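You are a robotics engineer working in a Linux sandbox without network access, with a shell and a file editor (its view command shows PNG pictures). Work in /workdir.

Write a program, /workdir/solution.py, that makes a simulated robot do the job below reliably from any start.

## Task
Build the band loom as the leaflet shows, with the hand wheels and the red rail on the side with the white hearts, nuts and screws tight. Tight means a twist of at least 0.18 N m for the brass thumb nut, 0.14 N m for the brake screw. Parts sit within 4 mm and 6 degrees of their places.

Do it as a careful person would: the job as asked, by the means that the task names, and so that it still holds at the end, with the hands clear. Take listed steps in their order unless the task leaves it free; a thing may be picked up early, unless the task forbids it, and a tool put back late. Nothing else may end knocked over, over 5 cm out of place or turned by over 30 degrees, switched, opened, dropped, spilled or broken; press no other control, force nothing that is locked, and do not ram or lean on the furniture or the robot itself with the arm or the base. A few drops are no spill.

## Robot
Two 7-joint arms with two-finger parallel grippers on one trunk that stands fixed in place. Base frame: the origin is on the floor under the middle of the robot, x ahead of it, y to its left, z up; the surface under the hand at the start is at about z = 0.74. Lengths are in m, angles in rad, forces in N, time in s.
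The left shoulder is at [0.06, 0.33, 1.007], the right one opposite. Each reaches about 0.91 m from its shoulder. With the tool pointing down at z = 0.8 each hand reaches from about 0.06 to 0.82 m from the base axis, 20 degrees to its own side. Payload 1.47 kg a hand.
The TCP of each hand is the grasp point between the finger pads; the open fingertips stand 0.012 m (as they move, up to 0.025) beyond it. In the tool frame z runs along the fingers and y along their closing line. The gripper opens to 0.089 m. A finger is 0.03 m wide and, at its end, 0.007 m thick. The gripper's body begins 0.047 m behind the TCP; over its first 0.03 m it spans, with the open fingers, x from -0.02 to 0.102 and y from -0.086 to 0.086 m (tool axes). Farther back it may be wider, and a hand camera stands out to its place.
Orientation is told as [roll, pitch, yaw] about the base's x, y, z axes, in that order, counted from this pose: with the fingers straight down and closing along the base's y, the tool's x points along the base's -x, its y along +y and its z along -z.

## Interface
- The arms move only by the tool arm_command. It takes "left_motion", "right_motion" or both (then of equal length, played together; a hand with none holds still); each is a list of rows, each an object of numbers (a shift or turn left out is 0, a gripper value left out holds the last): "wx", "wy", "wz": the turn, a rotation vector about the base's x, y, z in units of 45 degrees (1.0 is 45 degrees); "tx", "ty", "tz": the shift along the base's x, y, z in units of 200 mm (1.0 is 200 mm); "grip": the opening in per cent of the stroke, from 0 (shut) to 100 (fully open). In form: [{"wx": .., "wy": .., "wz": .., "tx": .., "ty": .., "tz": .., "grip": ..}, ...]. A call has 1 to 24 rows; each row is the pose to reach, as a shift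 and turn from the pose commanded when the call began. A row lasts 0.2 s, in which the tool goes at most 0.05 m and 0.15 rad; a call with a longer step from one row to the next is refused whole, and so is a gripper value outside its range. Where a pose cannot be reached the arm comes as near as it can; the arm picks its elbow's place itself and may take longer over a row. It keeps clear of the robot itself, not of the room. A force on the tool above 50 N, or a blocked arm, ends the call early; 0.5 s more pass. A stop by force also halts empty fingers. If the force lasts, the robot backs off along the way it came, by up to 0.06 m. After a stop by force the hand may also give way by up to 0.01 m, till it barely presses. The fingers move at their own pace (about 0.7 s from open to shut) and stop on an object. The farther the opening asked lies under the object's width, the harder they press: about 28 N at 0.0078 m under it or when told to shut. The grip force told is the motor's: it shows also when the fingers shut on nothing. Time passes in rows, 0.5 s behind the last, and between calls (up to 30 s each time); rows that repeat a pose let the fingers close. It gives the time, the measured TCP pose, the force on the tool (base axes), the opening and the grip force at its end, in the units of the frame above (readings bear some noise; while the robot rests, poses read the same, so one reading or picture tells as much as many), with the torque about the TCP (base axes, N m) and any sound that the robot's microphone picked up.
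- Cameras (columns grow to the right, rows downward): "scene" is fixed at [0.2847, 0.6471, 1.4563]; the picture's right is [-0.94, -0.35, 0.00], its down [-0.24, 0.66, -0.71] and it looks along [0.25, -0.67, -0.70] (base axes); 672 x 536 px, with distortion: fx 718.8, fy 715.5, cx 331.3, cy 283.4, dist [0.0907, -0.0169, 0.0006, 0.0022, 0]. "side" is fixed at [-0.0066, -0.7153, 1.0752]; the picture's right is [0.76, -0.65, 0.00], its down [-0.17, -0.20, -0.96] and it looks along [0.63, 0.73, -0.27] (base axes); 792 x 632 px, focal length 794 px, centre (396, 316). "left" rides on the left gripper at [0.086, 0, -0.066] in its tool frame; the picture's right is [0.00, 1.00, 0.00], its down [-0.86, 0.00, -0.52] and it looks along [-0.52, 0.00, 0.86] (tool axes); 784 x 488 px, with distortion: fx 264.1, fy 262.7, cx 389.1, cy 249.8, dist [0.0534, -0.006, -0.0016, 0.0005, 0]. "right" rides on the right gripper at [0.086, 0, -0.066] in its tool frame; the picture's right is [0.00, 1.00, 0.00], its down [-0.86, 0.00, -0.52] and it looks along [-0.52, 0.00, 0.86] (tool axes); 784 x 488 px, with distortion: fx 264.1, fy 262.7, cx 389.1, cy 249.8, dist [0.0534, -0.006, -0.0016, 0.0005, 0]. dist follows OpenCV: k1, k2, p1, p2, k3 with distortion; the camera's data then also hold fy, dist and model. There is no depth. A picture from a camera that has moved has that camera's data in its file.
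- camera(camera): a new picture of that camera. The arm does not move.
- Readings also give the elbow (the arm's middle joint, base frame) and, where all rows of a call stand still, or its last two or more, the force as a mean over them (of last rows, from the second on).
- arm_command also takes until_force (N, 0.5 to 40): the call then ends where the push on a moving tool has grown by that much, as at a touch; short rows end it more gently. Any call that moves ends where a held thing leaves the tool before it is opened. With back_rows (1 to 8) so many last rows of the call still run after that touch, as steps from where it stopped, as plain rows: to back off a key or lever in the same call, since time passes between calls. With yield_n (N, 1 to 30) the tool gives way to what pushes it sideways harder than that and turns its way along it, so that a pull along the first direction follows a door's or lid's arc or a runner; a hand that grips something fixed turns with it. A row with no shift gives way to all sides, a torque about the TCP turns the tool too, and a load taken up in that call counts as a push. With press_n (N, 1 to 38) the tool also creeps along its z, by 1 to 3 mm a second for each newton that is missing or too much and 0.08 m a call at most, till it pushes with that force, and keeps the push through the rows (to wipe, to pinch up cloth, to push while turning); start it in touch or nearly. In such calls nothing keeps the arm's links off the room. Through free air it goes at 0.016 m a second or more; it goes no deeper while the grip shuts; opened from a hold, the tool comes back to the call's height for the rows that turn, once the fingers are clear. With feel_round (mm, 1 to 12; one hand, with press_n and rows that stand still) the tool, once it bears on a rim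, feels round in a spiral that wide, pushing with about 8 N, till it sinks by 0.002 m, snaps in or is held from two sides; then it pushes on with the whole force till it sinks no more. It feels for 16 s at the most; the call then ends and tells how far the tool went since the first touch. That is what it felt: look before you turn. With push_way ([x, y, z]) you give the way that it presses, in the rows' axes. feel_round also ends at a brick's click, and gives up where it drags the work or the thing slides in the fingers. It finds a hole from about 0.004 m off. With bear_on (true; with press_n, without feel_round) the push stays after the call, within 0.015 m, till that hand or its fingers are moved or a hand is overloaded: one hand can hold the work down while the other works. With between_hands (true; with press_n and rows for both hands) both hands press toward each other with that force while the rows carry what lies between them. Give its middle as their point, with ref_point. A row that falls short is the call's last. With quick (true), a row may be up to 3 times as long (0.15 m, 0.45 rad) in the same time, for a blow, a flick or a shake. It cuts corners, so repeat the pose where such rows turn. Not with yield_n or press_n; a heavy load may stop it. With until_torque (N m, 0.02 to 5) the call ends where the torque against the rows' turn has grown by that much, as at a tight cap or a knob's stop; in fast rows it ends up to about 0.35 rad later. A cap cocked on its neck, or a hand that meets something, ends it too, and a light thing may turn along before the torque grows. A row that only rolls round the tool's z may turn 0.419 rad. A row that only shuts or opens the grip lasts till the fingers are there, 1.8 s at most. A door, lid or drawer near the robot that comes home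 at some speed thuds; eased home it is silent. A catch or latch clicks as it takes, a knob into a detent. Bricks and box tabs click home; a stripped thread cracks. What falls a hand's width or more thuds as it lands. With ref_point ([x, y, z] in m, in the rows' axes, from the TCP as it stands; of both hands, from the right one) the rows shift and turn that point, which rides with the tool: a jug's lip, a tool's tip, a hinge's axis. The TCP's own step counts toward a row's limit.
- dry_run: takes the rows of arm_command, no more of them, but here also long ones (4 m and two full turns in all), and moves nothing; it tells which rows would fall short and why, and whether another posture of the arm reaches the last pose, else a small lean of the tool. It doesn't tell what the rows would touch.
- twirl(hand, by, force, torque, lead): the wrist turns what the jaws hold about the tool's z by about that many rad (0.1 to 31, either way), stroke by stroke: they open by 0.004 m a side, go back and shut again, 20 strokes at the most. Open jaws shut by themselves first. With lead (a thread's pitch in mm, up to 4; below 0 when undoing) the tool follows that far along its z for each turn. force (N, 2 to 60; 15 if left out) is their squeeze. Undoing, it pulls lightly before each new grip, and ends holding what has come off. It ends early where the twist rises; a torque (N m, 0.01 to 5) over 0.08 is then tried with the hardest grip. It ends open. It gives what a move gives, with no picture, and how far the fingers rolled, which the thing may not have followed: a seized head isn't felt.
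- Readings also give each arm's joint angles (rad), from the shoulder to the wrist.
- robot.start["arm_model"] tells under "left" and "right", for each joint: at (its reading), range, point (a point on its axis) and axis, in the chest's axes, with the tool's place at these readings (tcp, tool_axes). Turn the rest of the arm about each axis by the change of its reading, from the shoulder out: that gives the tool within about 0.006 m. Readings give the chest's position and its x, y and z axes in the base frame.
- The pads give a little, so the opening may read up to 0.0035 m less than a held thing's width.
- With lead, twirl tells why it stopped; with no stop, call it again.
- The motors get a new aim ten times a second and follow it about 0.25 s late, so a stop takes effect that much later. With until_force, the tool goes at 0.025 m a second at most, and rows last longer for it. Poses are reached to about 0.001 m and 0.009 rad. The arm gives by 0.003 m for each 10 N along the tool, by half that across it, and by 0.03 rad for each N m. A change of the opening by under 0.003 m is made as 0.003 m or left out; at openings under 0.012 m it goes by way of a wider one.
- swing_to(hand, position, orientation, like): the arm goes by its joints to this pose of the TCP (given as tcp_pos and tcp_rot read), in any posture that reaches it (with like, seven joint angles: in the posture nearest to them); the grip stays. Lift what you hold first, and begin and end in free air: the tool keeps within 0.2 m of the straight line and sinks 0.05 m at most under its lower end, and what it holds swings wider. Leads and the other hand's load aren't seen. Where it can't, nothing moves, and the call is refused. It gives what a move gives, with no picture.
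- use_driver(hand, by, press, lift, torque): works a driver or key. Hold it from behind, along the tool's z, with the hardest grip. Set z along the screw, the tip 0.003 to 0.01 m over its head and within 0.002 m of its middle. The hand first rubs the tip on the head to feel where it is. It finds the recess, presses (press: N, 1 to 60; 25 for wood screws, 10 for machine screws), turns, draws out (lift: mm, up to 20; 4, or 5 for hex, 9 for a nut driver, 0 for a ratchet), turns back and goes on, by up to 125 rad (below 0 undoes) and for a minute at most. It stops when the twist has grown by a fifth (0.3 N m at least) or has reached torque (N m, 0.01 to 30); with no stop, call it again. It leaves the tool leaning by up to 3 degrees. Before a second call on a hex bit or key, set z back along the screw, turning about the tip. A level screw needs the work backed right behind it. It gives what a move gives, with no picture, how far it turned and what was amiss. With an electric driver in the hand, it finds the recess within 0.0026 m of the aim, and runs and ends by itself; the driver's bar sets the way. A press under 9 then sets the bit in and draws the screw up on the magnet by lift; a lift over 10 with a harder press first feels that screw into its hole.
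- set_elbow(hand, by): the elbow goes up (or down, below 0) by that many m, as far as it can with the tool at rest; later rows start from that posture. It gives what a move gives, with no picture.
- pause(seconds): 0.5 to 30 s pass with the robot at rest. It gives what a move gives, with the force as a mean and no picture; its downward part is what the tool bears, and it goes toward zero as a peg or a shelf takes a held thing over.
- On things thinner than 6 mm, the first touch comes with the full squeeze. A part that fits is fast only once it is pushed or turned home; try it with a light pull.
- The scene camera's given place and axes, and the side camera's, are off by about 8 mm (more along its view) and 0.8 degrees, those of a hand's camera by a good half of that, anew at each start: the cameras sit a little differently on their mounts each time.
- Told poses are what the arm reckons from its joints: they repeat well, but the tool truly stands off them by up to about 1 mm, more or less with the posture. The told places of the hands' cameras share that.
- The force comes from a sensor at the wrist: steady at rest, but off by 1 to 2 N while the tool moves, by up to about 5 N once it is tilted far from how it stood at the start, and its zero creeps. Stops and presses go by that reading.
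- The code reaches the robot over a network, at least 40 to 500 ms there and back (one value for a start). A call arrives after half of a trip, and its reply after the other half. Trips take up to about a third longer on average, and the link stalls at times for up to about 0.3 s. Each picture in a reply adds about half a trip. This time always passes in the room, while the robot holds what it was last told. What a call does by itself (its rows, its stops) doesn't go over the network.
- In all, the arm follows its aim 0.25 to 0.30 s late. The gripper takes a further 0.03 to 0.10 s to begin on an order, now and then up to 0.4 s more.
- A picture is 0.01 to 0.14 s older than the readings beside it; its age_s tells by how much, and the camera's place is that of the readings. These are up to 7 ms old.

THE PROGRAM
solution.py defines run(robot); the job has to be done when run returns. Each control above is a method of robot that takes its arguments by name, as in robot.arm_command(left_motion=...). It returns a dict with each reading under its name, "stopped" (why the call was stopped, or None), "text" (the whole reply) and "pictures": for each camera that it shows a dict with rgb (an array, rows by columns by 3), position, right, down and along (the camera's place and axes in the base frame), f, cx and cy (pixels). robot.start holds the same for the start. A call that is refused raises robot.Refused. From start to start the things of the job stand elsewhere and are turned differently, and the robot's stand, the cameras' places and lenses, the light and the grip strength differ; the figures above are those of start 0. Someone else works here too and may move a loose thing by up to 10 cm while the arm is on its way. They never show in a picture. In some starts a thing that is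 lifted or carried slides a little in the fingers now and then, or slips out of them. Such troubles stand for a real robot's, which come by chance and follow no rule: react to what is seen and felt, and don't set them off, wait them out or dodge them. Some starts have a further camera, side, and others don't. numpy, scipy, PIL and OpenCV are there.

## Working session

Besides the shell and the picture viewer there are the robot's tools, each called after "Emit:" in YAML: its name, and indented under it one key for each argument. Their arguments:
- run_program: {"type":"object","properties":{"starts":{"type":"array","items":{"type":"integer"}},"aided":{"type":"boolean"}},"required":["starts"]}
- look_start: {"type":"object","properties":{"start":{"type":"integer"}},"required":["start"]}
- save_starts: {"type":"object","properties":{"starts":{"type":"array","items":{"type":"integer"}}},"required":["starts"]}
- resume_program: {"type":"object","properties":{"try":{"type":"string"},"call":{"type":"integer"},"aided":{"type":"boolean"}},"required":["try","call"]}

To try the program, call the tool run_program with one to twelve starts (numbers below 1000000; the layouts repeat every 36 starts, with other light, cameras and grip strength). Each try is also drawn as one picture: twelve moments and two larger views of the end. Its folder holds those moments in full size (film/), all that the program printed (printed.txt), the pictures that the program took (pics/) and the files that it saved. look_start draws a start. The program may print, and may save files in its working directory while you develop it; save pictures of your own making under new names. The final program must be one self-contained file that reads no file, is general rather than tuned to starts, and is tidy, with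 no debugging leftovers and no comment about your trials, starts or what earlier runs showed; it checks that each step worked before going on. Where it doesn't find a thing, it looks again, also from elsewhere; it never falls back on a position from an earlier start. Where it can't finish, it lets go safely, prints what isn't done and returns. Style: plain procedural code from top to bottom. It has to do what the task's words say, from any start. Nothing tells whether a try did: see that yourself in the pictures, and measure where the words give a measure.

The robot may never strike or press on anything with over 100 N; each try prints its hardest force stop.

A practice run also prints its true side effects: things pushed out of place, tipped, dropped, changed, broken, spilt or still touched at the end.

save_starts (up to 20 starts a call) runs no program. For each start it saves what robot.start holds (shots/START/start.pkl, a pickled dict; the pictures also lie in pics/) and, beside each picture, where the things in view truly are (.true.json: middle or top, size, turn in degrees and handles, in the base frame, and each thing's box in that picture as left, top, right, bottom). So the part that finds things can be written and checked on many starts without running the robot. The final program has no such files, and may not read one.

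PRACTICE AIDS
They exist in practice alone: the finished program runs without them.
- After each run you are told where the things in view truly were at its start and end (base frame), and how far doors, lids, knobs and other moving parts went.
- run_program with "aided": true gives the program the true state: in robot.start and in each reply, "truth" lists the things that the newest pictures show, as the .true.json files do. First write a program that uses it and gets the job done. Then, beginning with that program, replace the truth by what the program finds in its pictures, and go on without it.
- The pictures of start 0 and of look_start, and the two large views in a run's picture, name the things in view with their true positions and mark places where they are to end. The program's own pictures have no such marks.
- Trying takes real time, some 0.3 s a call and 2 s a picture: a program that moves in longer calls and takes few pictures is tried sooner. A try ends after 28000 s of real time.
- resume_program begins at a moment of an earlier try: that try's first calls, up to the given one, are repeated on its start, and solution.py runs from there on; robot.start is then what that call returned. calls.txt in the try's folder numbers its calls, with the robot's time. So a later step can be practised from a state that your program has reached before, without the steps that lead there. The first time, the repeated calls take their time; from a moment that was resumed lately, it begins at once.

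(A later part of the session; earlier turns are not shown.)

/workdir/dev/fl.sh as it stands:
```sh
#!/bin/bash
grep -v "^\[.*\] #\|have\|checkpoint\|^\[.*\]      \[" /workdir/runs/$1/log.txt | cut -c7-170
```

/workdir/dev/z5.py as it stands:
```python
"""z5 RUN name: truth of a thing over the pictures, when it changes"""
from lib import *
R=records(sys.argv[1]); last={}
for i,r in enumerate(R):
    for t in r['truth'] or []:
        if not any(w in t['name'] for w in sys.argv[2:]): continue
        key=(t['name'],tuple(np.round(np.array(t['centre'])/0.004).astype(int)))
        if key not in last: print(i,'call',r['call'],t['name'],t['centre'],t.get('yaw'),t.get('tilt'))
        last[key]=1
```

```bash
cd /workdir; grep -n -A70 "DROP grooved" runs/033_start4027/log.txt | grep -v "round" | cut -c1-200 | awk 'NR<8 || NR>20' | head -75; grep -n "#21[0-9] \|#220 " runs/033_start4027/log.txt | cut -c1-220; echo; grep -B8 -A6 "#777 " runs/033_start4012/log.txt | cut -c1-250
```

```text
218:[1091  397] DROP grooved post 17 18
219-[1099  402] #147 arm_c l n=18  p=[500.4, -69.9, 949.3] r=[0, 0, 180] F=[0.0, 0.4, -0.1] gap=45.6 q357=[0.4, -0.2, 0.9] 
220-[1100  403] #148 arm_c l n=1  p=[500.5, -69.8, 949.2] r=[0, 0, 180] F=[0.0, 0.4, -0.2] gap=0.0 q357=[0.4, -0.2, 0.9] 
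221-[1102  403] FELL [([0.628, -0.18, 0.79], 0, -90.0), ([0.492, -0.18, 0.79], 0, -90.0), ([0.492, 0.04, 0.79], 0, 90.0), ([0.628, 0.039, 0.79], 0, -90.0), ([0.619, -0.07, 0.79], 0, -90.0), ([0.512, -
222-[1102  403] TROUBLE the grooved post slipped out of the fingers
223-[1106  409] #150 arm_c l n=20  p=[329.7, 520.3, 1059.4] r=[0, 0, -145] F=[0.0, 0.2, -0.2] gap=0.0 q357=[-0.2, -0.1, 0.1] 
224-[1110  413] #151 arm_c r n=15  p=[552.4, -104.1, 956.9] r=[-9, -1, -151] F=[-0.1, -0.5, 0.1] gap=88.8 q357=[0.7, -0.1, -0.0] 
243-[1150  448] #164 arm_c r n=20  p=[418.8, -447.5, 1029.9] r=[4, 4, -164] F=[0.0, -0.3, -0.1] gap=88.8 q357=[0.3, 0.1, -0.7] 
244-[1153  451] #165 arm_c r n=9  p=[329.9, -520.4, 1059.5] r=[0, 0, 145] F=[0.2, -0.3, -0.1] gap=88.8 q357=[0.2, 0.1, -0.1] 
245-[1155  453] #166 arm_c l n=9  p=[396.7, 335.0, 912.7] r=[9, -1, -179] F=[0.0, 0.2, -0.7] gap=88.8 q357=[-0.0, 0.2, -0.2] 
246-[1156  453] #167 picture 46 left
247-[1159  457] #168 arm_c l n=9  p=[672.8, 325.7, 905.6] r=[15, 5, -147] F=[-0.1, 0.8, -0.5] gap=88.8 q357=[0.0, 0.3, 0.3] 
248-[1160  457] #169 picture 47 left
249-[1163  461] #170 arm_c l n=14  p=[412.0, 94.1, 912.8] r=[9, -1, 151] F=[0.3, 0.7, -0.1] gap=88.8 q357=[0.3, 0.2, -0.1] 
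250-[1164  461] #171 picture 48 left
251-[1166  465] #172 arm_c l n=9  p=[655.6, 94.3, 895.0] r=[-18, 14, 116] F=[0.2, 0.8, 0.0] gap=88.8 q357=[0.2, -0.3, -0.4] 
252-[1167  465] #173 picture 49 left
253-[1171  470] #174 arm_c l n=19  p=[329.9, 520.1, 1059.8] r=[0, 0, -145] F=[-0.1, 0.6, -0.1] gap=88.8 q357=[-0.2, -0.1, 0.1] 
254-[1174  474] #175 arm_c r n=12  p=[411.9, -233.7, 913.2] r=[-9, -2, -151] F=[0.1, -0.4, 0.0] gap=88.8 q357=[0.6, 0.3, -0.5] 
255-[1175  474] #176 picture 50 right
256-[1177  477] #177 arm_c r n=9  p=[671.7, -216.6, 905.2] r=[16, 5, -117] F=[0.0, -0.4, 0.1] gap=88.8 q357=[0.5, -0.5, -0.6] 
257-[1179  477] #178 picture 51 right
258-[1181  480] #179 arm_c r n=7  p=[696.7, -440.9, 912.6] r=[9, -1, -149] F=[0.3, -0.5, -0.1] gap=88.8 q357=[0.4, -0.4, -0.5] 
259-[1182  480] #180 picture 52 right
260-[1193  488] #181 arm_c r n=6  p=[578.2, -532.9, 883.9] r=[-9, -1, -151] F=[0.3, -0.5, 0.1] gap=88.8 q357=[0.4, -0.1, -0.8] 
261-[1194  488] #182 picture 53 right
262-[1197  493] #183 arm_c r n=15  p=[604.0, -539.9, 882.7] r=[9, -1, -59] F=[0.0, -0.5, 0.1] gap=88.8 q357=[0.7, -0.3, -2.3] 
263-[1198  493] #184 picture 54 right
264-[1202  499] #185 arm_c r n=20  p=[556.6, -502.2, 876.7] r=[-20, 15, 162] F=[0.2, -0.4, 0.1] gap=88.8 q357=[0.5, 0.5, -0.5] 
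265-[1204  501] #186 arm_c r n=9  p=[535.2, -496.0, 871.8] r=[-28, -4, 117] F=[0.2, -0.4, 0.0] gap=88.8 q357=[0.4, 0.7, 0.1] 
266-[1205  501] #187 picture 55 right
267-[1209  505] #188 arm_c r n=7  p=[562.1, -457.2, 893.8] r=[-15, 5, 148] F=[0.2, -0.3, -0.1] gap=88.8 q357=[0.4, 0.3, 0.1] 
268-[1210  505] #189 picture 56 right
269-[1213  510] #190 arm_c r n=14  p=[604.6, -484.3, 905.2] r=[0, -3, -120] F=[0.3, -0.4, 0.1] gap=88.8 q357=[0.6, -0.3, -1.1] 
270-[1214  510] #191 picture 57 right
271-[1217  515] #192 arm_c r n=16  p=[619.3, -456.1, 907.9] r=[0, -19, -30] F=[-0.1, -0.4, 0.0] gap=88.8 q357=[0.9, -0.6, -2.4] 
272-[1218  515] #193 picture 58 right
273-[1221  518] #194 arm_c r n=7  p=[605.6, -488.2, 902.0] r=[0, -3, -60] F=[0.2, -0.4, -0.1] gap=88.8 q357=[0.8, -0.4, -2.1] 
274-[1222  518] #195 picture 59 right
275-[1225  523] #196 arm_c r n=16  p=[547.9, -523.6, 883.3] r=[-18, 14, -155] F=[0.2, -0.2, 0.0] gap=88.8 q357=[0.6, 0.2, -1.0] 
276-[1226  523] #197 picture 60 right
277-[1229  527] #198 arm_c r n=13  p=[586.3, -395.4, 888.8] r=[28, -3, 153] F=[-0.1, -0.5, 0.0] gap=88.8 q357=[0.3, -0.5, 0.7] 
278-[1230  527] #199 picture 61 right
279-[1286  561] #200 arm_c r n=10  p=[330.4, -519.6, 1058.9] r=[0, 0, 145] F=[0.1, -0.6, -0.1] gap=88.8 q357=[0.0, 0.0, -0.0] 
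280-[1290  566] #201 arm_c l n=19  p=[794.7, 204.3, 864.4] r=[19, 14, -145] F=[0.3, 0.4, 0.1] gap=88.8 q357=[0.0, 0.1, 0.7] 
281-[1291  566] #202 picture 62 left
282-[1294  570] #203 arm_c l n=16  p=[817.6, 238.2, 874.6] r=[-16, 5, 117] F=[0.4, 1.0, -0.2] gap=88.8 q357=[0.2, -0.3, -0.8] 
283-[1296  570] #204 picture 63 left
284-[1299  575] #205 arm_c l n=16  p=[839.6, 192.1, 883.5] r=[0, -33, 30] F=[0.1, 0.4, -0.3] gap=88.8 q357=[0.2, -0.8, -2.0] 
285-[1300  575] #206 picture 64 left
286-[1305  582] #207 arm_c l n=20  p=[494.3, 532.7, 1066.2] r=[-10, 0, 166] F=[0.2, 0.6, -0.3] gap=88.8 q357=[0.0, -0.2, -0.6] 
287-[1307  585] #208 arm_c l n=9  p=[329.5, 520.7, 1060.0] r=[0, 0, -145] F=[0.2, 0.6, 0.0] gap=88.8 q357=[-0.1, -0.0, 0.0] 
288-[1308  587] #209 arm_c r n=6  p=[365.4, -522.2, 916.1] r=[0, -4, 150] F=[-0.3, -0.3, 0.1] gap=88.8 q357=[0.0, 0.0, -0.0] 
289:[1309  587] #210 picture 65 right
290:[1311  590] #211 arm_c r n=7  p=[557.0, -487.4, 905.0] r=[15, 5, -177] F=[0.0, -0.5, 0.2] gap=88.8 q357=[0.2, -0.4, -0.0] 
291:[1312  590] #212 picture 66 right
292:[1314  593] #213 arm_c r n=6  p=[728.3, -491.5, 885.1] r=[17, 23, -175] F=[-0.2, -0.4, -0.3] gap=88.8 q357=[0.2, -0.5, 0.1] 
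293:[1315  593] #214 picture 67 right
294:[1318  597] #215 arm_c r n=14  p=[372.8, -266.8, 912.5] r=[9, -1, 151] F=[0.0, -0.6, -0.2] gap=88.8 q357=[0.3, 0.0, 0.7] 
295:[1319  597] #216 picture 68 right
296:[1322  601] #217 arm_c r n=11  p=[737.9, -308.8, 895.0] r=[-18, 14, 146] F=[-0.1, -0.3, 0.0] gap=88.8 q357=[0.3, -0.0, 0.5] 
297:[1323  601] #218 picture 69 right
298:[1330  606] #219 arm_c r n=16  p=[365.8, -78.0, 915.9] r=[0, -4, -150] F=[0.0, -0.3, -0.3] gap=88.8 q357=[0.6, 0.1, 0.1] 
299:[1332  606] #220 picture 70 right

[3006 1708] #771 picture 203 right
[3009 1712] #772 arm_c r n=15  p=[624.7, -392.3, 944.0] r=[0, -19, 30] F=[0.3, 0.3, -0.2] gap=89.0 q357=[-0.5, 0.4, 2.2] 
[3011 1712] #773 picture 204 right
[3014 1712] found again heddle [649.8, -376.6, 772.8] yaw -179.8 tilt 90.6 0.65 True loose
[3014 1712] === checkpoint 773 heddle 280MB cpu 326
[3021 1721] #774 arm_c r n=20  p=[624.3, -381.0, 883.1] r=[1, 17, 147] F=[0.2, 0.0, -0.4] gap=0.0 q357=[-0.4, -0.1, 0.6] 
[3025 1725] #775 arm_c r n=16  p=[628.6, -350.4, 825.4] r=[25, 0, -134] F=[0.3, 0.1, -0.3] gap=0.0 q357=[-0.3, -0.5, -0.3] 
[3026 1726] #776 arm_c r n=2  p=[634.5, -354.8, 811.7] r=[25, 0, -133] F=[0.6, 0.1, -0.1] gap=0.0 q357=[-0.3, -0.5, -0.3] 
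[3029 1727] #777 arm_c r n=5 {'until_force': 4} p=[637.8, -359.1, 801.5] r=[25, 0, -133] F=[-5.7, 1.6, 8.8] gap=0.3 q357=[-0.3, -0.5, -0.3] stopped in row 1 (right hand): the force on the tool passed its limit at 50 N (the readings are from after the
[3029 1727]      ['stops so far: 1, the hardest at 50 N']
[3033 1728] #778 arm_c r n=1  p=[637.8, -359.0, 801.4] r=[25, 0, -133] F=[-0.6, 0.3, 0.5] gap=0.0 q357=[-0.3, -0.5, -0.3] 
[3033 1728]      ['stops so far: 1, the hardest at 50 N']
[3036 1730] #779 arm_c r n=4  p=[620.9, -342.8, 850.8] r=[25, 0, -133] F=[0.5, 0.1, -0.2] gap=0.0 q357=[-0.3, -0.5, -0.3] 
[3036 1730]      ['stops so far: 1, the hardest at 50 N']
[3036 1730] TROUBLE no way to grip the heddle was found
```

```bash
cd /workdir; for r in $(ls runs | grep 033_); do echo "== $r"; bash dev/fl.sh $r | grep "DROP\|FAILED\|found again" | awk '/DROP/{n=0} /found again/{n++; if(n>2) next} {print}' | cut -c1-120; done
```

```text
== 033_start4000
 236] found again notched post [390.6, -79.1, 790.0] yaw 89.7 tilt 0.0 0.74 True seated
 379] DROP grooved post 4 15
 395] found again grooved post [475.9, 257.1, 782.3] yaw 126.4 tilt 0.0 0.82 False loose
 671] DROP nut 6 9
 726] found again nut [502.0, -73.0, 784.7] yaw -91.1 tilt 121.6 0.5 False loose
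 797] found again nut [376.1, 30.9, 785.0] yaw 43.0 tilt 90.0 0.65 False loose
1574] FAILED nut too long
1661] DROP heddle 2 17
1672] found again heddle [508.7, -360.1, 770.3] yaw 40.5 tilt 90.0 0.6 False loose
1699] DROP heddle 13 20
1720] found again heddle [472.6, -290.1, 752.4] yaw 35.3 tilt 90.0 0.7 False loose
1733] found again heddle [472.6, -289.3, 752.2] yaw 104.5 tilt 88.0 0.59 True loose
2455] FAILED heddle no way to grip the heddle was found
== 033_start4003
 307] found again notched post [493.2, -80.7, 790.3] yaw 90.0 tilt 0.0 0.68 True seated
 359] found again notched post [785.2, 384.1, 748.8] yaw 86.2 tilt 90.0 0.67 True loose
 821] DROP red rail 5 7
1643] FAILED red rail too long
== 033_start4006
== 033_start4009
 399] DROP grooved post 8 13
 429] found again grooved post [416.1, 86.8, 787.9] yaw 63.4 tilt 90.0 0.81 False loose
 503] found again grooved post [510.8, 302.5, 764.2] yaw 72.6 tilt 90.0 0.71 False loose
 735] DROP washer 5 15
1188] found again washer [427.5, -351.8, 760.0] yaw -164.6 tilt 90.0 0.55 False loose
1494] found again washer [684.4, -129.7, 752.7] yaw -91.7 tilt 90.0 0.35 False loose
2033] FAILED washer too long
2134] DROP screw 17 20
3195] FAILED screw too long
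3264] found again screw [239.6, -215.2, 761.5] yaw 179.3 tilt 90.0 0.55 False loose
3313] found again screw [239.8, -215.4, 761.6] yaw 128.2 tilt 90.0 0.55 True loose
3379] DROP heddle 1 19
3392] found again heddle [462.6, -304.2, 804.5] yaw 89.8 tilt 11.5 0.65 False loose
3410] DROP heddle 16 19
3450] found again heddle [409.5, 79.4, 817.6] yaw 90.1 tilt 0.0 0.54 True seated
== 033_start4012
 218] DROP notched post 15 16
 434] DROP grooved post 6 15
 488] found again grooved post [586.0, 118.0, 777.6] yaw -41.5 tilt 68.5 0.77 False loose
 761] DROP red rail 1 6
 785] found again red rail [468.5, -79.1, 757.4] yaw 90.4 tilt 0.0 0.76 False loose
 900] found again washer [524.5, 228.9, 751.9] yaw -0.4 tilt 0.0 0.78 True loose
1161] DROP screw 16 20
1217] found again screw [554.3, -163.7, 784.9] yaw 84.3 tilt 90.0 0.47 False loose
1240] found again screw [553.6, -163.7, 784.9] yaw 51.3 tilt 90.0 0.61 True loose
1598] FAILED screw there is no room to grip the screw or to push it
1621] DROP heddle 3 16
1638] found again heddle [652.8, -378.4, 775.5] yaw 179.3 tilt 90.2 0.64 False loose
1651] found again heddle [652.8, -378.4, 775.2] yaw 178.8 tilt 90.6 0.53 True loose
1984] FAILED heddle no way to grip the heddle was found
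== 033_start4015
 303] found again notched post [627.8, 20.0, 789.8] yaw 89.7 tilt 0.0 0.71 True seated
 354] DROP notched post 3 14
 368] found again notched post [758.4, 476.3, 774.6] yaw 93.6 tilt 0.0 0.7 False loose
 699] found again blue rail [685.2, 121.1, 756.5] yaw 87.8 tilt 0.0 0.81 False loose
 715] DROP blue rail 17 20
1531] found again blue rail [589.3, 63.6, 781.6] yaw 172.0 tilt 0.0 0.36 False loose
1550] FAILED blue rail too long
== 033_start4018
 319] DROP notched post 4 13
 334] found again notched post [771.8, 21.9, 749.5] yaw 85.7 tilt 90.0 0.76 False loose
 544] DROP warp beam 12 16
 586] found again warp beam [564.1, 104.3, 791.5] yaw 161.3 tilt 90.0 0.69 False loose
 640] DROP cloth beam 3 10
 655] found again cloth beam [571.0, -143.4, 766.1] yaw 51.8 tilt 92.4 0.57 False loose
 713] DROP red rail 4 8
 739] found again red rail [416.9, 3.9, 756.8] yaw -98.6 tilt 180.0 0.72 False loose
 903] DROP blue rail 3 6
 934] found again blue rail [668.1, 28.1, 757.3] yaw 91.2 tilt 90.0 0.6 False loose
 962] found again blue rail [668.2, 28.0, 757.3] yaw 91.2 tilt 90.0 0.68 True loose
1493] DROP screw 19 20
1524] found again screw [411.2, 81.8, 764.8] yaw 172.8 tilt 180.0 0.72 False loose
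1570] found again screw [389.0, 138.2, 761.3] yaw 84.4 tilt 90.0 0.57 False loose
1630] DROP heddle 1 18
1648] found again heddle [608.0, -354.8, 796.2] yaw 89.8 tilt 0.0 0.58 True loose
1662] DROP heddle 6 17
1676] found again heddle [638.1, -218.8, 782.0] yaw -89.6 tilt 42.7 0.65 False loose
1702] DROP heddle 8 20
1760] found again heddle [595.3, -217.8, 773.3] yaw -0.3 tilt 108.4 0.63 False loose
1776] found again heddle [594.8, -217.5, 774.2] yaw 4.4 tilt 106.8 0.59 True loose
1990] FAILED heddle there is no room to grip the heddle or to push it
== 033_start4021
 295] found again notched post [476.2, 209.3, 782.0] yaw 135.2 tilt 0.0 0.7 False loose
 645] DROP cloth beam 7 10
 673] found again cloth beam [561.1, -129.8, 809.8] yaw 179.6 tilt 90.0 0.67 False seated
 740] found again blue rail [698.7, -83.0, 756.3] yaw 90.0 tilt 0.0 0.78 False loose
 811] DROP washer 6 20
 830] found again washer [596.3, 200.8, 751.5] yaw 2.6 tilt 180.0 0.77 False loose
 985] DROP washer 18 20
1234] found again washer [578.9, -448.6, 750.8] yaw -179.8 tilt 90.0 0.35 False loose
1276] found again washer [707.4, -448.7, 751.6] yaw 0.9 tilt 90.0 0.42 False loose
1796] FAILED washer too long
1816] DROP nut 3 15
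1844] found again nut [454.0, 162.0, 755.0] yaw 120.2 tilt 0.0 0.61 False loose
1865] DROP nut 7 13
1916] found again nut [536.5, 66.4, 784.9] yaw 80.1 tilt 90.0 0.49 False loose
2031] DROP screw 3 20
2088] found again screw [537.4, -327.2, 757.8] yaw -8.1 tilt 61.8 0.64 False loose
2156] found again heddle [610.9, -400.4, 795.4] yaw 90.1 tilt 7.8 0.64 False loose
2170] DROP heddle 16 18
2803] found again heddle [764.5, -288.6, 745.3] yaw 52.0 tilt 90.0 0.53 False loose
2818] found again heddle [765.8, -286.1, 754.4] yaw -113.1 tilt 90.0 0.49 False loose
3139] FAILED heddle too long
== 033_start4024
 184] DROP notched post 3 11
 197] found again notched post [767.4, 101.0, 749.2] yaw 176.4 tilt 90.0 0.68 False loose
 554] DROP red rail 4 7
 578] found again red rail [413.1, -39.7, 757.4] yaw -87.6 tilt 180.0 0.74 False loose
 702] found again red rail [566.5, -249.6, 784.4] yaw -0.0 tilt 47.9 0.58 True loose
 948] DROP screw 3 20
 965] found again screw [462.2, -306.0, 760.8] yaw 160.8 tilt 90.0 0.56 False loose
1015] found again screw [385.8, 150.8, 760.9] yaw 135.1 tilt 90.0 0.57 False loose
1059] DROP screw 4 20
1073] found again screw [398.7, 132.3, 760.7] yaw -124.0 tilt 90.0 0.59 True loose
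1179] found again screw [405.5, 24.3, 761.0] yaw 134.6 tilt 90.0 0.62 True loose
1230] DROP heddle 6 16
1268] found again heddle [594.9, -195.6, 769.0] yaw -78.9 tilt 70.4 0.65 False loose
1286] found again heddle [594.8, -195.7, 768.8] yaw -80.2 tilt 70.6 0.69 True loose
1453] FAILED heddle there is no room to grip the heddle or to push it
== 033_start4027
 397] DROP grooved post 17 18
 672] found again grooved post [592.7, -456.1, 778.0] yaw -90.2 tilt 67.9 0.33 False loose
 891] found again grooved post [589.3, -457.7, 770.6] yaw -90.1 tilt 89.6 0.4 False loose
1405] FAILED grooved post too long
== 033_start4031
 550] found again warp beam [519.7, -245.4, 769.2] yaw -90.2 tilt 90.0 0.72 True loose
 574] found again warp beam [520.0, -245.8, 769.1] yaw -89.9 tilt 90.0 0.71 True loose
 759] DROP washer 4 16
 775] found again washer [516.1, 171.6, 751.6] yaw 4.8 tilt 0.0 0.81 False loose
 821] found again washer [602.5, 207.1, 751.8] yaw 3.0 tilt 180.0 0.78 False loose
1110] DROP heddle 8 16
1136] found again heddle [568.0, -165.8, 790.3] yaw -90.4 tilt 18.5 0.64 False loose
1157] DROP heddle 5 9
1206] found again heddle [503.8, -34.2, 834.6] yaw 90.5 tilt 50.5 0.56 False loose
```

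```bash
cd /workdir; bash dev/fl.sh 033_start4000 | awk '/DROP nut/{p=1} /FAILED nut/{print; p=0} p' | grep -v "round\|loom" | cut -c1-190 | head -50; cd dev; python3 z5.py 033_start4000 nut | tail -12
```

```text
 671] DROP nut 6 9
 675] FELL [] base [459.4, 31.2, 772.0] yaw -0.3 tilt 0.0
 675] TROUBLE the nut slipped out of the fingers
 726] found again nut [502.0, -73.0, 784.7] yaw -91.1 tilt 121.6 0.5 False loose
 726] TROUBLE no way to grip the nut was found
 797] found again nut [376.1, 30.9, 785.0] yaw 43.0 tilt 90.0 0.65 False loose
 797] TROUBLE no way to grip the nut was found
 865] found again nut [482.7, -408.5, 753.0] yaw -172.5 tilt 90.0 0.66 False loose
 865] PLAN nut right 5.1 stop
 884] pick nut 0.19 [ 1.7 -0.6 -0.  -0.   0.  -1.9] [484.3, -409.1, 753.0] yaw 15.5 tilt 90.0
 884] TROUBLE the nut does not show where it was
1299] found again nut [767.1, -247.9, 754.0] yaw -112.7 tilt 111.3 0.34 False loose
1299] PLAN nut right 7.0 stop
1317] pick nut 0.04 [-0.6  0.5  0.3  0.2  0.  -0.2] [766.5, -247.4, 754.2] yaw -112.7 tilt 111.3
1317] TROUBLE the nut does not show where it was
1355] found again nut [872.8, -229.2, 754.9] yaw -97.0 tilt 127.7 0.44 False loose
1355] PLAN nut right 8.9 stop
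1372] pick nut 0.26 [-0.4 -0.  -0.1 -2.  -1.8 14.9] [872.4, -229.2, 754.8] yaw -96.3 tilt 127.6
1372] TROUBLE the nut does not show where it was
1407] found again nut [1001.9, -255.2, 753.0] yaw 94.5 tilt 90.0 0.43 False loose
1407] TROUBLE no way to grip the nut was found
1425] found again nut [980.9, -263.0, 761.6] yaw 10.5 tilt 85.4 0.5 False loose
1425] TROUBLE no way to grip the nut was found
1469] found again nut [1093.1, -395.2, 760.9] yaw 95.2 tilt 50.2 0.46 False loose
1469] TROUBLE no way to grip the nut was found
1545] found again nut [520.6, -388.6, 761.0] yaw 57.0 tilt 90.0 0.63 False loose
1545] PLAN nut right 4.2 final
1574] pick nut 0.01 [-0.6  1.7  0.  -0.   0.  -0.1] [519.9, -386.9, 761.0] yaw 56.8 tilt 90.0
1574] TROUBLE the nut does not show where it was
1574] FAILED nut too long
0 call 6 brass thumb nut [0.263, 0.131, 0.755] 126.0 0
0 call 6 brass thumb nut [0.419, 0.257, 0.755] -140.0 0
68 call 321 brass thumb nut [0.528, 0.031, 0.879] -155.0 1
69 call 327 brass thumb nut [0.528, 0.031, 0.857] -155.0 0
71 call 341 brass thumb nut [0.103, 0.049, 0.147] 76.0 180
```

```bash
cd /workdir; bash dev/fl.sh 033_start4021 | awk '/DROP nut 7/{p=1} /DROP screw/{print; p=0} p' | grep -v "round\|loom" | cut -c1-190 | head -30; cd dev; python3 z5.py 033_start4021 nut washer heddle | tail -22;  python3 z5.py 033_start4009 screw washer | tail -12; python3 z5.py 033_start4003 rail | tail; python3 z5.py 033_start4015 rail | tail -4
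```

```text
1865] DROP nut 7 13
1869] FELL [([0.454, 0.161, 0.755], 0, 141.0), ([0.536, 0.062, 0.785], 90, -12.0)] base [559.6, -19.7, 772.0] yaw 0.1 tilt 0.0
1869] TROUBLE the nut slipped out of the fingers
1916] found again nut [536.5, 66.4, 784.9] yaw 80.1 tilt 90.0 0.49 False loose
1916] PLAN nut right 1.5 final
1934] pick nut 0.77 [-0.  -0.3  0.  -0.1  0.  -0. ] [454.0, 161.6, 755.0] yaw 120.2 tilt 0.0
1947] in hand 0.66 [ 1.   0.1  0.1 -0.3] 0.46 [  0.5   0.1   0.7 -26.3] 
1958] left -0.3 aim, at [ 0.   0.  -0.3  0. ] push [-0.2  0.1]
1961] placed 0.7 [ 0.5 -0.6  0.  -0.   0.1  0. ]
1961] PLAN screw left 3.7 final
1982] pick screw 0.74 [ 1.3  0.4 -0.   0.1 -0.  -5.3] [381.8, -297.9, 760.8] yaw -96.6 tilt 90.0
1998] in hand 0.51 [-1.6 -0.6 -0.2  0. ] 0.34 [  -0.    -0.7   -1.6 -102.1] 
1998] ref 0.66 [-0.3  0.1 -0.  -0.4 -0.1 -3.4]
2009] left 1.2 aim, at [ 0.   0.   0.2 -0. ] push [-0.  -0.1]
2013] ref 0.61 [-0.2 -0.2 -0.  -0.1 -0.   0.6]
2013] placed 0.73 [-0.2 -0.4 -0.4 -6.6  1.2  0. ]
2013] PLAN screw right 6.7 stop
2023] pick screw 0.73 [ 2.   1.   0.  -0.1 -0.  -1.8] [495.7, -367.4, 760.8] yaw 117.8 tilt 90.0
2031] DROP screw 3 20
0 call 6 wooden washer [0.392, 0.294, 0.752] -34.0 0
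0 call 6 wooden washer [0.537, 0.288, 0.752] -104.0 0
0 call 6 rigid heddle [0.61, -0.405, 0.796] -90.0 0
0 call 6 brass thumb nut [0.398, 0.183, 0.755] 171.0 0
0 call 6 brass thumb nut [0.371, 0.092, 0.755] 54.0 0
75 call 336 wooden washer [0.596, 0.2, 0.752] -128.0 0
79 call 349 wooden washer [0.628, -0.02, 0.881] 162.0 1
80 call 419 wooden washer [0.628, -0.021, 0.84] 162.0 0
82 call 431 wooden washer [0.489, -0.005, 0.84] -129.0 0
225 call 766 brass thumb nut [0.454, 0.161, 0.755] 141.0 0
229 call 784 brass thumb nut [0.536, 0.062, 0.785] -12.0 90
239 call 814 brass thumb nut [0.628, -0.019, 0.88] 81.0 0
240 call 821 brass thumb nut [0.628, -0.02, 0.857] 80.0 0
259 call 896 rigid heddle [0.611, -0.401, 0.796] -90.0 7
263 call 912 rigid heddle [0.561, -0.019, 0.845] -79.0 45
0 call 6 wooden washer [0.235, 0.132, 0.752] 176.0 0
0 call 6 wooden washer [0.36, 0.348, 0.752] -120.0 0
0 call 6 brake screw [0.384, -0.271, 0.761] -164.0 90
28 call 72 brake screw [0.383, -0.269, 0.761] 115.0 90
75 call 302 wooden washer [0.336, 0.127, 0.84] -162.0 0
160 call 498 wooden washer [0.479, 0.08, 0.877] 150.0 1
161 call 506 wooden washer [0.478, 0.079, 0.84] 151.0 0
467 call 1259 brake screw [0.241, -0.218, 0.772] 84.0 92
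468 call 1264 brake screw [0.24, -0.216, 0.761] 90.0 90
477 call 1300 brake screw [0.343, 0.188, 0.865] 39.0 1
478 call 1307 brake screw [0.343, 0.191, 0.838] 39.0 0
0 call 6 brake rail [0.442, 0.024, 0.757] 93.0 0
0 call 6 plain rail [0.688, -0.066, 0.757] -85.0 0
67 call 342 brake rail [0.518, 0.028, 0.836] 94.0 179
65 call 250 brake rail [0.492, 0.131, 0.876] -90.0 0
66 call 262 brake rail [0.492, 0.13, 0.827] -90.0 0
68 call 273 plain rail [0.685, 0.121, 0.757] -92.0 0
75 call 295 plain rail [0.592, 0.063, 0.802] 172.0 24
```

```bash
cd /workdir; cat dev/drop.py dev/wo.py dev/y2.py dev/top.py dev/ed.py; head -c 1500 dev/synth.py; ls runs/drops | head; ls runs/033_start4012 | tr '\n' ' '
```

```text
"""random resting poses after a drop: which have no plan"""
import sys; sys.path.insert(0,'/workdir/dev')
from top import *
rng=np.random.default_rng(int(sys.argv[1])); N=int(sys.argv[2]); kinds=sys.argv[3].split(',')
for kind in kinds:
    bad=0
    for n in range(N):
        s=int(rng.choice([0,2,3,5,6,8,9,12,16,19,21,30])); synth(s,kind)
        same=[q for q in S['seats'] if q['kind']==kind]
        for seat in same[:rng.integers(len(same))]: put_in(seat)
        seat=undone()[0] if kind not in('screw','heddle') else [q for q in same if not q['part']][0]
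        seat=[q for q in same if not q['part']][0]
        for q in S['seats']: q['tight']=True
        thing=loose(every(kind))[0]; model=S['models'][kind]; around=obstacles([thing]); a,b=thing['pose'][:3,3].copy(),spot_pose(seat)[:3,3]
        Rs=orientations(model,0.004,False)
        def rest(p,R):
            T=pose(p,R); body=apply(T,model['edges'][:,:3]); g=ground_under(p); T[2,3]=g+lowest(model,R)+1e-4
            return T
        def free(T):
            return gaps(placed_boxes(model,T),around).min()>-1e-5
        for _ in range(500):
            R=Rs[rng.integers(len(Rs))]; p=a+(b-a)*rng.uniform(0.05,0.7)+rng.normal(0,0.035,3)
            T=rest(p,R)
            if free(T): break
        else: continue
        d=turn(Z,rng.uniform(0,360))@X
        for _ in range(rng.integers(0,30)):
            U=rest(T[:3,3]+0.002*d,R)
            if not free(U): break
            T=U
        thing['pose']=T; way=plan([thing],seat)
        if way['cost']>99:
            bad+=1; loc=inverse(every('base')[0]['pose'])@T
            print('  NO',kind,s,(loc[:3,3]*1000).round(),'up',T[2,:3].round(1),'yaw',np.degrees(np.arctan2(T[1,0],T[0,0])).round(),flush=True)
            pickle.dump({k:v for k,v in S.items() if k not in('robot','models')},open(f'/workdir/runs/drops/state{kind.replace(" ","_")}{sys.argv[1]}_{n}.pkl','wb'))
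    print(kind,bad,'of',N,flush=True)
import sys; sys.path.insert(0,'/workdir/dev')
from top import *
offline()
for run,call in zip(sys.argv[1::2],sys.argv[2::2]):
    restore(run,call)
    kind=call[:-1].rstrip('0123456789_').replace('_',' ') if run=='drops' else undone()[0]['kind']
    seat=[q for q in S['seats'] if q['kind']==kind and not q['part']][0]; thing=loose(every(kind))[0]
    print('==',run,call,(inverse(every('base')[0]['pose'])@thing['pose'])[:3,3].round(3),thing['pose'][2,:3].round(1),flush=True)
    for _ in range(3):
        t=time.time(); way=plan([thing],seat); t1=time.time()-t
        if way['cost']<99 and (_ or run=='drops'): print('   OK',show(way)[:30],f'{t1:.0f}s'); break
        thing["last"]=thing["pose"]; t=time.time()
        try: w=way_out(thing)
        except Trouble as e: print('   STUCK'); break
        print('   ',w['hand'],'top' if w['on_top'] else 'side',w['shift'].round(3),round(w['worth'],1),f'{time.time()-t:.0f}s',flush=True)
        thing['pose']=shifted(thing['pose'],w['shift'])
"""3022: the leaning heddle, from the try's own pictures"""
import sys; sys.path.insert(0,'/workdir/dev')
from top import *
from jv import *
synth(34,'heddle')
for q in S['seats']: q['tight']=q['kind']!='heddle' or True
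print(desc(every('base')[0]['pose']))
h=every('heddle')[0]; seat=S['seats'][-1]
g=grips_of('heddle'); print({round(w*1000,1):(int((g['widths']==w).sum()),g['costs'][g['widths']==w].min().round(2)) for w in np.unique(g['widths'])})
print('normal',show(plan([h],seat)))
keep=S['things']; seats_=S['seats']
jsetup('031_start3022'); mount=S['mount']; views=jviews('031_start3022',571,577)
b=every('base')[0]['pose']; print(desc(b))
S['things']=keep; S['seats']=seats_; shift_loom(b); lose(h)
find([h],views,np.array([0.653,-0.2,0.79]),0.03,0.4,True); print(desc(h['pose']),h['merit'],h['pose'][2,:3])
pickle.dump({k:v for k,v in S.items() if k not in('robot','models')},open('/workdir/runs/drops/stateheddle3022_0.pkl','wb'))
print(show(plan([h],seat)))
costs,tools=holds('heddle',make_spot(h,np.eye(4),0.018),obstacles([h]),g,g['centred'],PLAY/2)
for k in range(2):
    for i in np.argsort(costs[k])[:6]: print(k,costs[k,i].round(2),g['widths'][i],(g['tools'][i,:3,3]*1000).round(),tools[k,i,:3,2].round(2))
ims=[overlay(v,[h],crop=h,others=known(),size=480) for v in views]
print([np.round(agreement('heddle',h['pose'],[v],known([h])),2) for v in views])
cv2.imwrite('pics/a.png',np.hstack([cv2.copyMakeBorder(i,0,480-i.shape[0]+2,0,4,0) [:480] for i in ims])[:,:,::-1])
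rng=np.random.default_rng(0); T0=h['pose']; oth=known([h]); res=[]
for i in range(150):
    T=nudged(T0,rng.normal(0,1,6)*[0.004,0.004,0.004,0.1,0.1,0.1]); T=fit_pose('heddle',T,views,oth,(6,4,3,2,1.5)); res.append((merit('heddle',T,views,oth),T))
res.sort(key=lambda r:-r[0])
for s,T in res[:14]: print(round(s,2),desc(T),T[2,:3].round(2),round((T[2,3]-lowest(S['models']['heddle'],T[:3,:3]))*1000,1))
h['pose']=res[0][1]
ims=[overlay(v,[h],crop=h,others=known(),size=480) for v in views]
cv2.imwrite('pics/a.png',np.hstack([cv2.copyMakeBorder(i,0,480-i.shape[0]+2,0,4,0) [:480] for i in ims])[:,:,::-1])
"""top view of a state: top.py run call ..."""
import sys; sys.path.insert(0,'/workdir/dev')
from synth import *
def restore(run,call):
    S.update(pickle.load(open(f'/workdir/runs/{run}/state{call}.pkl','rb')))
def top():
    im=np.full((620,1100,3),235,np.uint8)
    px=lambda p:np.c_[550-p[:,1]*1000+30,(0.9-p[:,0])*1000].astype(np.int32)
    for t in sorted(known(),key=lambda t:t['pose'][2,3]-(t['kind']=='mat')):
        col={'mat':(60,120,70),'base':(90,110,170),'red rail':(200,50,40),'blue rail':(40,60,200),'leaflet':(255,255,255)}.get(t['kind'],(200,170,110))
        for box in S['models'][t['kind']]['hulls']:
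            h=cv2.convexHull(px(apply(t['pose'],list(itertools.product(*box.T)))))
            cv2.fillConvexPoly(im,h,col); cv2.polylines(im,[h],True,(0,0,0))
    return im
if __name__=='__main__':
    offline(); ims=[]
    for run,call in zip(sys.argv[1::2],sys.argv[2::2]):
        restore(run,call); ims.append(top())
    cv2.imwrite('pics/a.png',np.vstack(ims)[:,:,::-1])
def sub(f,a,b,n=1):
    f=f if f.startswith('/') else '/workdir/'+f
    s=open(f).read(); assert s.count(a)>=1,(f,a); open(f,'w').write(s.replace(a,b) if n==0 else s.replace(a,b,n))
def put(f,name,text):
    """replace a whole top-level function"""
    import re
    f='/workdir/'+f; s=open(f).read(); m=re.search(r'^def '+name+r'\(.*?(?=^def |^# ---|\Z)',s,re.S|re.M); assert m,name
    end=m.end()==len(s)
    open(f,'w').write((s[:m.start()]+(text.strip('\n')+('\n' if end else '\n\n\n') if text else '')+s[m.end():]).rstrip('\n')+'\n')
"""a state from the true places of a layout"""
import sys,copy; sys.path.insert(0,'/workdir/dev')
import lib
from lib import *
lib.log=lambda *a:None
def synth(s,upto=None):
    offline(s); T=true_list(s)
    st=pickle.load(open('/workdir/runs/018_start131/state54.pkl','rb'))
    th=st['things']; w=[t for t in T if t['kind']=='warp beam'][0]; w0=[t for t in true_list(23) if t['kind']=='warp beam'][0]
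    d=(np.array(w['centre'])-w0['centre'])*[1,1,0]
    for t in th: t['pose']=shifted(t['pose'],d)
    for kind in ('notched post','grooved post','red rail','blue rail','washer','nut'):
        for t,q in zip([t for t in th if t['kind']==kind],[q for q in T if q['kind']==kind]):
            R=turn(Z,q['yaw'])
            if 'post' in kind and q['tilt']>30:
                thick=q['foot_top_z'][1]-q['foot_top_z'][0]
                if abs(thick-0.032)<0.001: R=turn(Z,-8)@turn(Y,90)
                else: R=R@turn(X,90); R=R if R[0,2]>0 else turn(Z,q['yaw'])@turn(X,-90)
            if 'rail' in kind and q['tilt']>0:
                R=min([R@turn(Y,a*q['tilt']) for a in(-1,1)],key=lambda R:R[0,0]*R[2,0])
            t['pose']=pose(q['centre'],R)
    S['things']=th; S['seats']=seats()
    for seat in S['seats']:
        if seat['kind']==upto: break
        if upto: put_in(seat)
def put_in(seat,t=None):
    t=t or loose(every(seat['kind']))[0]; t['pose']=spot_pose(seat); seat['part']=t
def show(way):
    g=way['grip']; f=lambda T:np.round(np.degrees(Rotation.from_matrix(T[:3,:3]@TOOL_Astateblue_rail1_10.pkl
stateblue_rail1_13.pkl
stateblue_rail1_17.pkl
stateblue_rail1_20.pkl
stateblue_rail1_25.pkl
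stateblue_rail1_33.pkl
stateblue_rail1_38.pkl
stateblue_rail1_9.pkl
stategrooved_post1_16.pkl
stategrooved_post1_3.pkl
calls.txt film film.png log.txt pics printed.txt rec.bin solution.py state166.pkl state189.pkl state204.pkl state234.pkl state247.pkl state267.pkl state281.pkl state295.pkl state314.pkl state331.pkl state346.pkl state366.pkl state384.pkl state403.pkl state419.pkl state436.pkl state452.pkl state471.pkl state488.pkl state504.pkl state522.pkl state54.pkl state555.pkl state567.pkl state581.pkl state593.pkl state607.pkl state619.pkl state633.pkl state645.pkl state660.pkl state672.pkl state686.pkl state698.pkl state71.pkl state710.pkl state723.pkl state725.pkl state741.pkl state747.pkl state761.pkl state773.pkl state785.pkl state796.pkl state809.pkl state820.pkl state832.pkl state843.pkl state854.pkl state867.pkl state878.pkl state891.pkl 
```

```bash
cd /workdir; ls runs/033_start4009/film; python3 - <<'EOF'
import cv2,glob,numpy as np
ims=[]
for s in (4009,4003,4015,4021,4012,4018,4024,4000):
    f=cv2.imread(f'runs/033_start{s}/film.png'); t=f[600:1000,69:570].copy(); cv2.putText(t,str(s),(5,20),0,0.7,(0,255,255),2); ims.append(t)
cv2.imwrite('pics/a.png',np.vstack([np.hstack(ims[:4]),np.hstack(ims[4:])]))
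EOF
```

```text
00_0s.png
01_60s.png
02_224s.png
03_352s.png
04_541s.png
05_821s.png
06_1267s.png
07_1572s.png
08_1939s.png
09_2376s.png
10_3248s.png
11_3469s.png
```

View /workdir/pics/a.png

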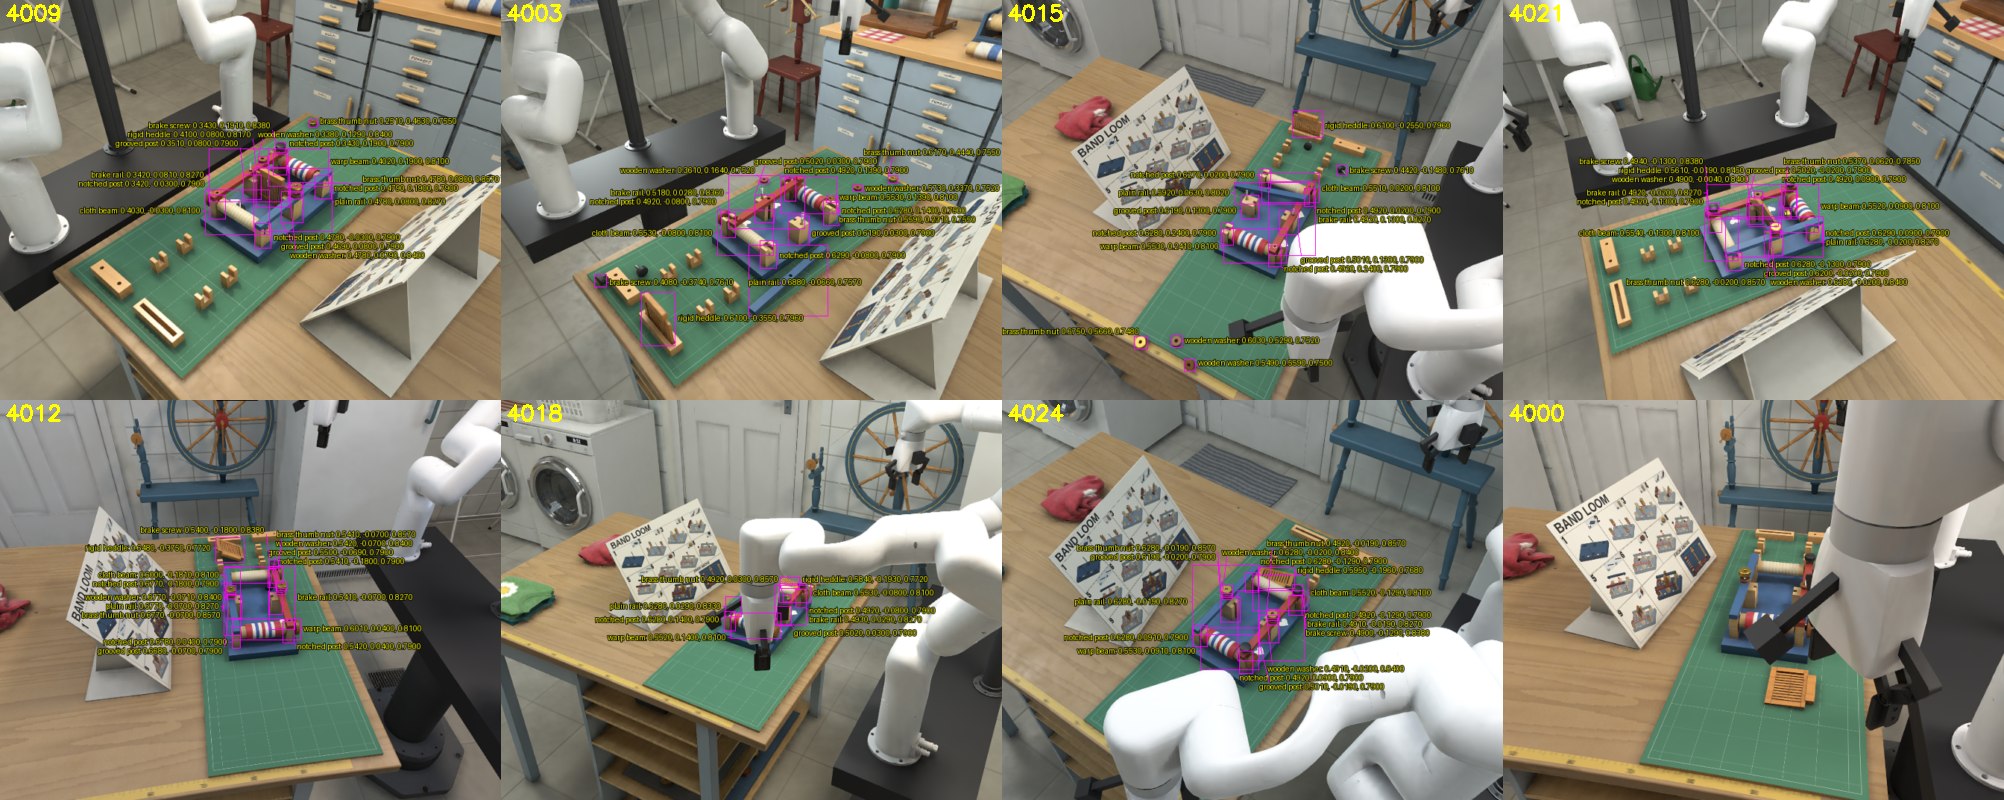

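```bash
cd /workdir; bash dev/fl.sh 033_start4000 | awk '/DROP heddle 13/{p=1} p' | grep -v "round\|loom" | cut -c1-150 | head -64; cd dev; python3 z5.py 033_start4000 heddle | tail -22
```

```text
1699] DROP heddle 13 20
1705] FELL [] base [459.7, 30.4, 772.0] yaw -0.1 tilt 0.0
1705] TROUBLE the heddle slipped out of the fingers
1720] found again heddle [472.6, -290.1, 752.4] yaw 35.3 tilt 90.0 0.7 False loose
1720] TROUBLE no way to grip the heddle was found
1733] found again heddle [472.6, -289.3, 752.2] yaw 104.5 tilt 88.0 0.59 True loose
1742] pick heddle 0.85 [  0.    0.    0.8 -12.9   1.6   0.1] [472.7, -289.3, 753.0] yaw 98.7 tilt 87.3
1749] in hand 0.64 [-0.3  0.   0.1 -1.9] 0.54 [  0.4   0.3  -0.4 -11.7] 
1762] in hand 0.74 [-0.  -0.7  0.1 -0.1] 0.52 [ 0.5 -0.6 -0.2 -3.1] 
1770] placed 0.59 [ 0.3 -0.1 -0.   0.1  0.  -7.1]
1770] TROUBLE no way to grip the heddle was found
1798] found again heddle [395.2, 255.0, 752.5] yaw -0.3 tilt 87.8 0.63 True loose
1814] pick heddle 0.82 [-0.7 -0.7  0.  -6.1  0.9  1.9] [394.5, 254.2, 752.5] yaw 8.7 tilt 87.8
1821] in hand 0.75 [-0.3  0.   0.1  0. ] 0.55 [-0.3  0.1  0.3 -0.6] 
1823] in hand 0.75 [ 0.3  0.4  0.1 -0.1] 0.54 [ 0.3  0.4  0.2 -1.2] 
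1831] placed 0.6 [ 0.2 -0.  -0.   0.1  0.  -3.8]
1831] TROUBLE no way to grip the heddle was found
1855] found again heddle [396.0, 255.8, 752.7] yaw -179.4 tilt 90.0 0.58 True loose
1870] pick heddle 0.72 [-1.  -0.7 -0.   0.   0.2 -1. ] [395.0, 255.0, 752.7] yaw 174.5 tilt 90.0
1878] in hand 0.65 [-0.1  0.6  0.2 -0.6] 0.47 [ -0.7   0.6   1.2 -31.4] 
1880] in hand 0.64 [ 0.1 -0.1  0.1 -0.7] 0.45 [ -0.6  -0.1   1.2 -33.5] 
1887] placed 0.52 [ 0.7 -0.1 -0.  -0.1 -0.1  8.5]
1887] TROUBLE no way to grip the heddle was found
1912] found again heddle [396.3, 255.6, 755.9] yaw -0.2 tilt 82.0 0.54 True loose
1930] pick heddle 0.62 [  0.1  -0.8  -2.8  -4.9 -35.8   1.3] [396.3, 254.8, 753.2] yaw 2.5 tilt 84.1
1938] in hand 0.43 [ 0.6 -0.1  0.1  0.3] 0.51 [ 0.8  0.1 -3.1 58.6] SLID
1940] in hand 0.73 [-0.3  0.3  0.1  0.5] 0.53 [-0.1  0.3 -0.1  7.4] 
1948] placed 0.63 [-0.1  0.1 -0.   0.2 -0.1 -2.8]
1948] TROUBLE no way to grip the heddle was found
1972] found again heddle [395.4, 255.8, 752.5] yaw -3.1 tilt 87.9 0.58 True loose
1986] pick heddle 0.81 [-0.7 -0.8  0.  -4.3  6.4  0.9] [394.7, 255.1, 752.6] yaw 3.1 tilt 87.5
1993] in hand 0.56 [-0.5 -0.7  0.1  0.1] 0.44 [-0.4 -0.   0.4 15.1] 
1995] in hand 0.63 [0.2 1.3 0.2 0.2] 0.50 [ 0.4  1.2  0.2 10. ] 
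2002] placed 0.53 [ 0.3 -0.1 -0.   0.   0.1 -0.9]
2002] TROUBLE no way to grip the heddle was found
2028] found again heddle [395.5, 255.5, 752.6] yaw 174.3 tilt 88.0 0.59 True loose
2043] pick heddle 0.82 [-0.6 -0.3 -0.2 -9.1  3.9  2.1] [394.9, 255.2, 752.4] yaw -171.8 tilt 87.7
2050] in hand 0.74 [-0.1 -0.1  0.2  0.4] 0.56 [ 0.  -0.1  0.1  8.7] 
2052] in hand 0.68 [ 0.9 -0.2  0.2  0.5] 0.53 [ 1.  -0.2  0.2  8. ] 
2060] placed 0.55 [ 0.7 -0.4 -0.   0.1 -0.1  2.8]
2060] TROUBLE no way to grip the heddle was found
2084] found again heddle [396.1, 255.3, 752.6] yaw 178.6 tilt 87.8 0.56 True loose
2100] pick heddle 0.83 [-0.4 -0.8 -0.2 -6.7  6.2  1.5] [395.8, 254.5, 752.4] yaw -172.4 tilt 87.5
2108] in hand 0.71 [-0.4  0.7  0.1  0.6] 0.54 [-0.2  0.5 -0.1 12.2] 
2110] in hand 0.72 [ 0.2 -0.1 -0.1  0.7] 0.53 [ 0.4 -0.2 -0.6 11.2] 
2117] placed 0.59 [ 0.2 -0.1 -0.   0.  -0.  -4.7]
2117] TROUBLE no way to grip the heddle was found
2141] found again heddle [395.6, 255.4, 752.5] yaw 179.0 tilt 88.0 0.59 True loose
2156] pick heddle 0.84 [ 0.2 -0.6 -0.1 -3.5  4.6 -0.4] [395.8, 254.8, 752.3] yaw -175.8 tilt 87.8
2163] in hand 0.73 [ 0.2  0.1 -0.   0.5] 0.53 [ 0.3  0.3 -0.3  8.1] 
2165] in hand 0.75 [-0.   0.1 -0.1  0.4] 0.56 [ 0.1  0.1 -0.3  5.8] 
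2173] placed 0.57 [ 0.1  0.3 -0.  -0.  -0.   4.8]
2173] TROUBLE no way to grip the heddle was found
2197] found again heddle [394.9, 255.8, 752.4] yaw -172.6 tilt 90.0 0.56 True loose
2214] pick heddle 0.77 [-0.7 -0.8 -0.  -0.1  0.2 -0.1] [394.3, 255.0, 752.4] yaw -168.0 tilt 90.0
2222] in hand 0.64 [-0.2  0.6  0.3 -0.9] 0.49 [-0.3  0.4 -2.7 29.4] 
2224] in hand 0.66 [-0.4 -0.1  0.2 -0.7] 0.49 [-0.1 -0.1 -3.9 58.1] 
2232] placed 0.61 [ 0.1 -0.4 -0.   0.1 -0.  -3.2]
2232] TROUBLE no way to grip the heddle was found
2256] found again heddle [395.6, 255.4, 755.5] yaw 179.0 tilt 82.6 0.56 True loose
2270] pick heddle 0.65 [ -0.9  -0.7  -2.8  -5.  -34.1  -0.6] [394.7, 254.7, 752.7] yaw -178.3 tilt 84.6
2277] in hand 0.45 [-0.7  0.5  0.1  0.2] 0.53 [ 0.6  0.9 -2.2 83.4] SLID
2279] in hand 0.72 [ 0.4 -0.5 -0.2  0.4] 0.50 [ -0.1  -0.4   0.2 -19.6] 
2286] placed 0.65 [ 0.5 -0.1 -0.1  0.  -0.2 -2.7]
0 call 6 rigid heddle [0.51, -0.355, 0.796] -90.0 0
220 call 717 rigid heddle [0.509, -0.36, 0.771] 120.0 90
225 call 737 rigid heddle [0.473, -0.289, 0.753] -79.0 88
240 call 791 rigid heddle [0.396, 0.255, 0.753] -180.0 88
246 call 814 rigid heddle [0.397, 0.255, 0.765] 172.0 87
252 call 840 rigid heddle [0.397, 0.255, 0.783] -179.0 88
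288 call 982 rigid heddle [0.396, 0.255, 0.767] -168.0 88
294 call 1008 rigid heddle [0.395, 0.254, 0.781] 178.0 88
```

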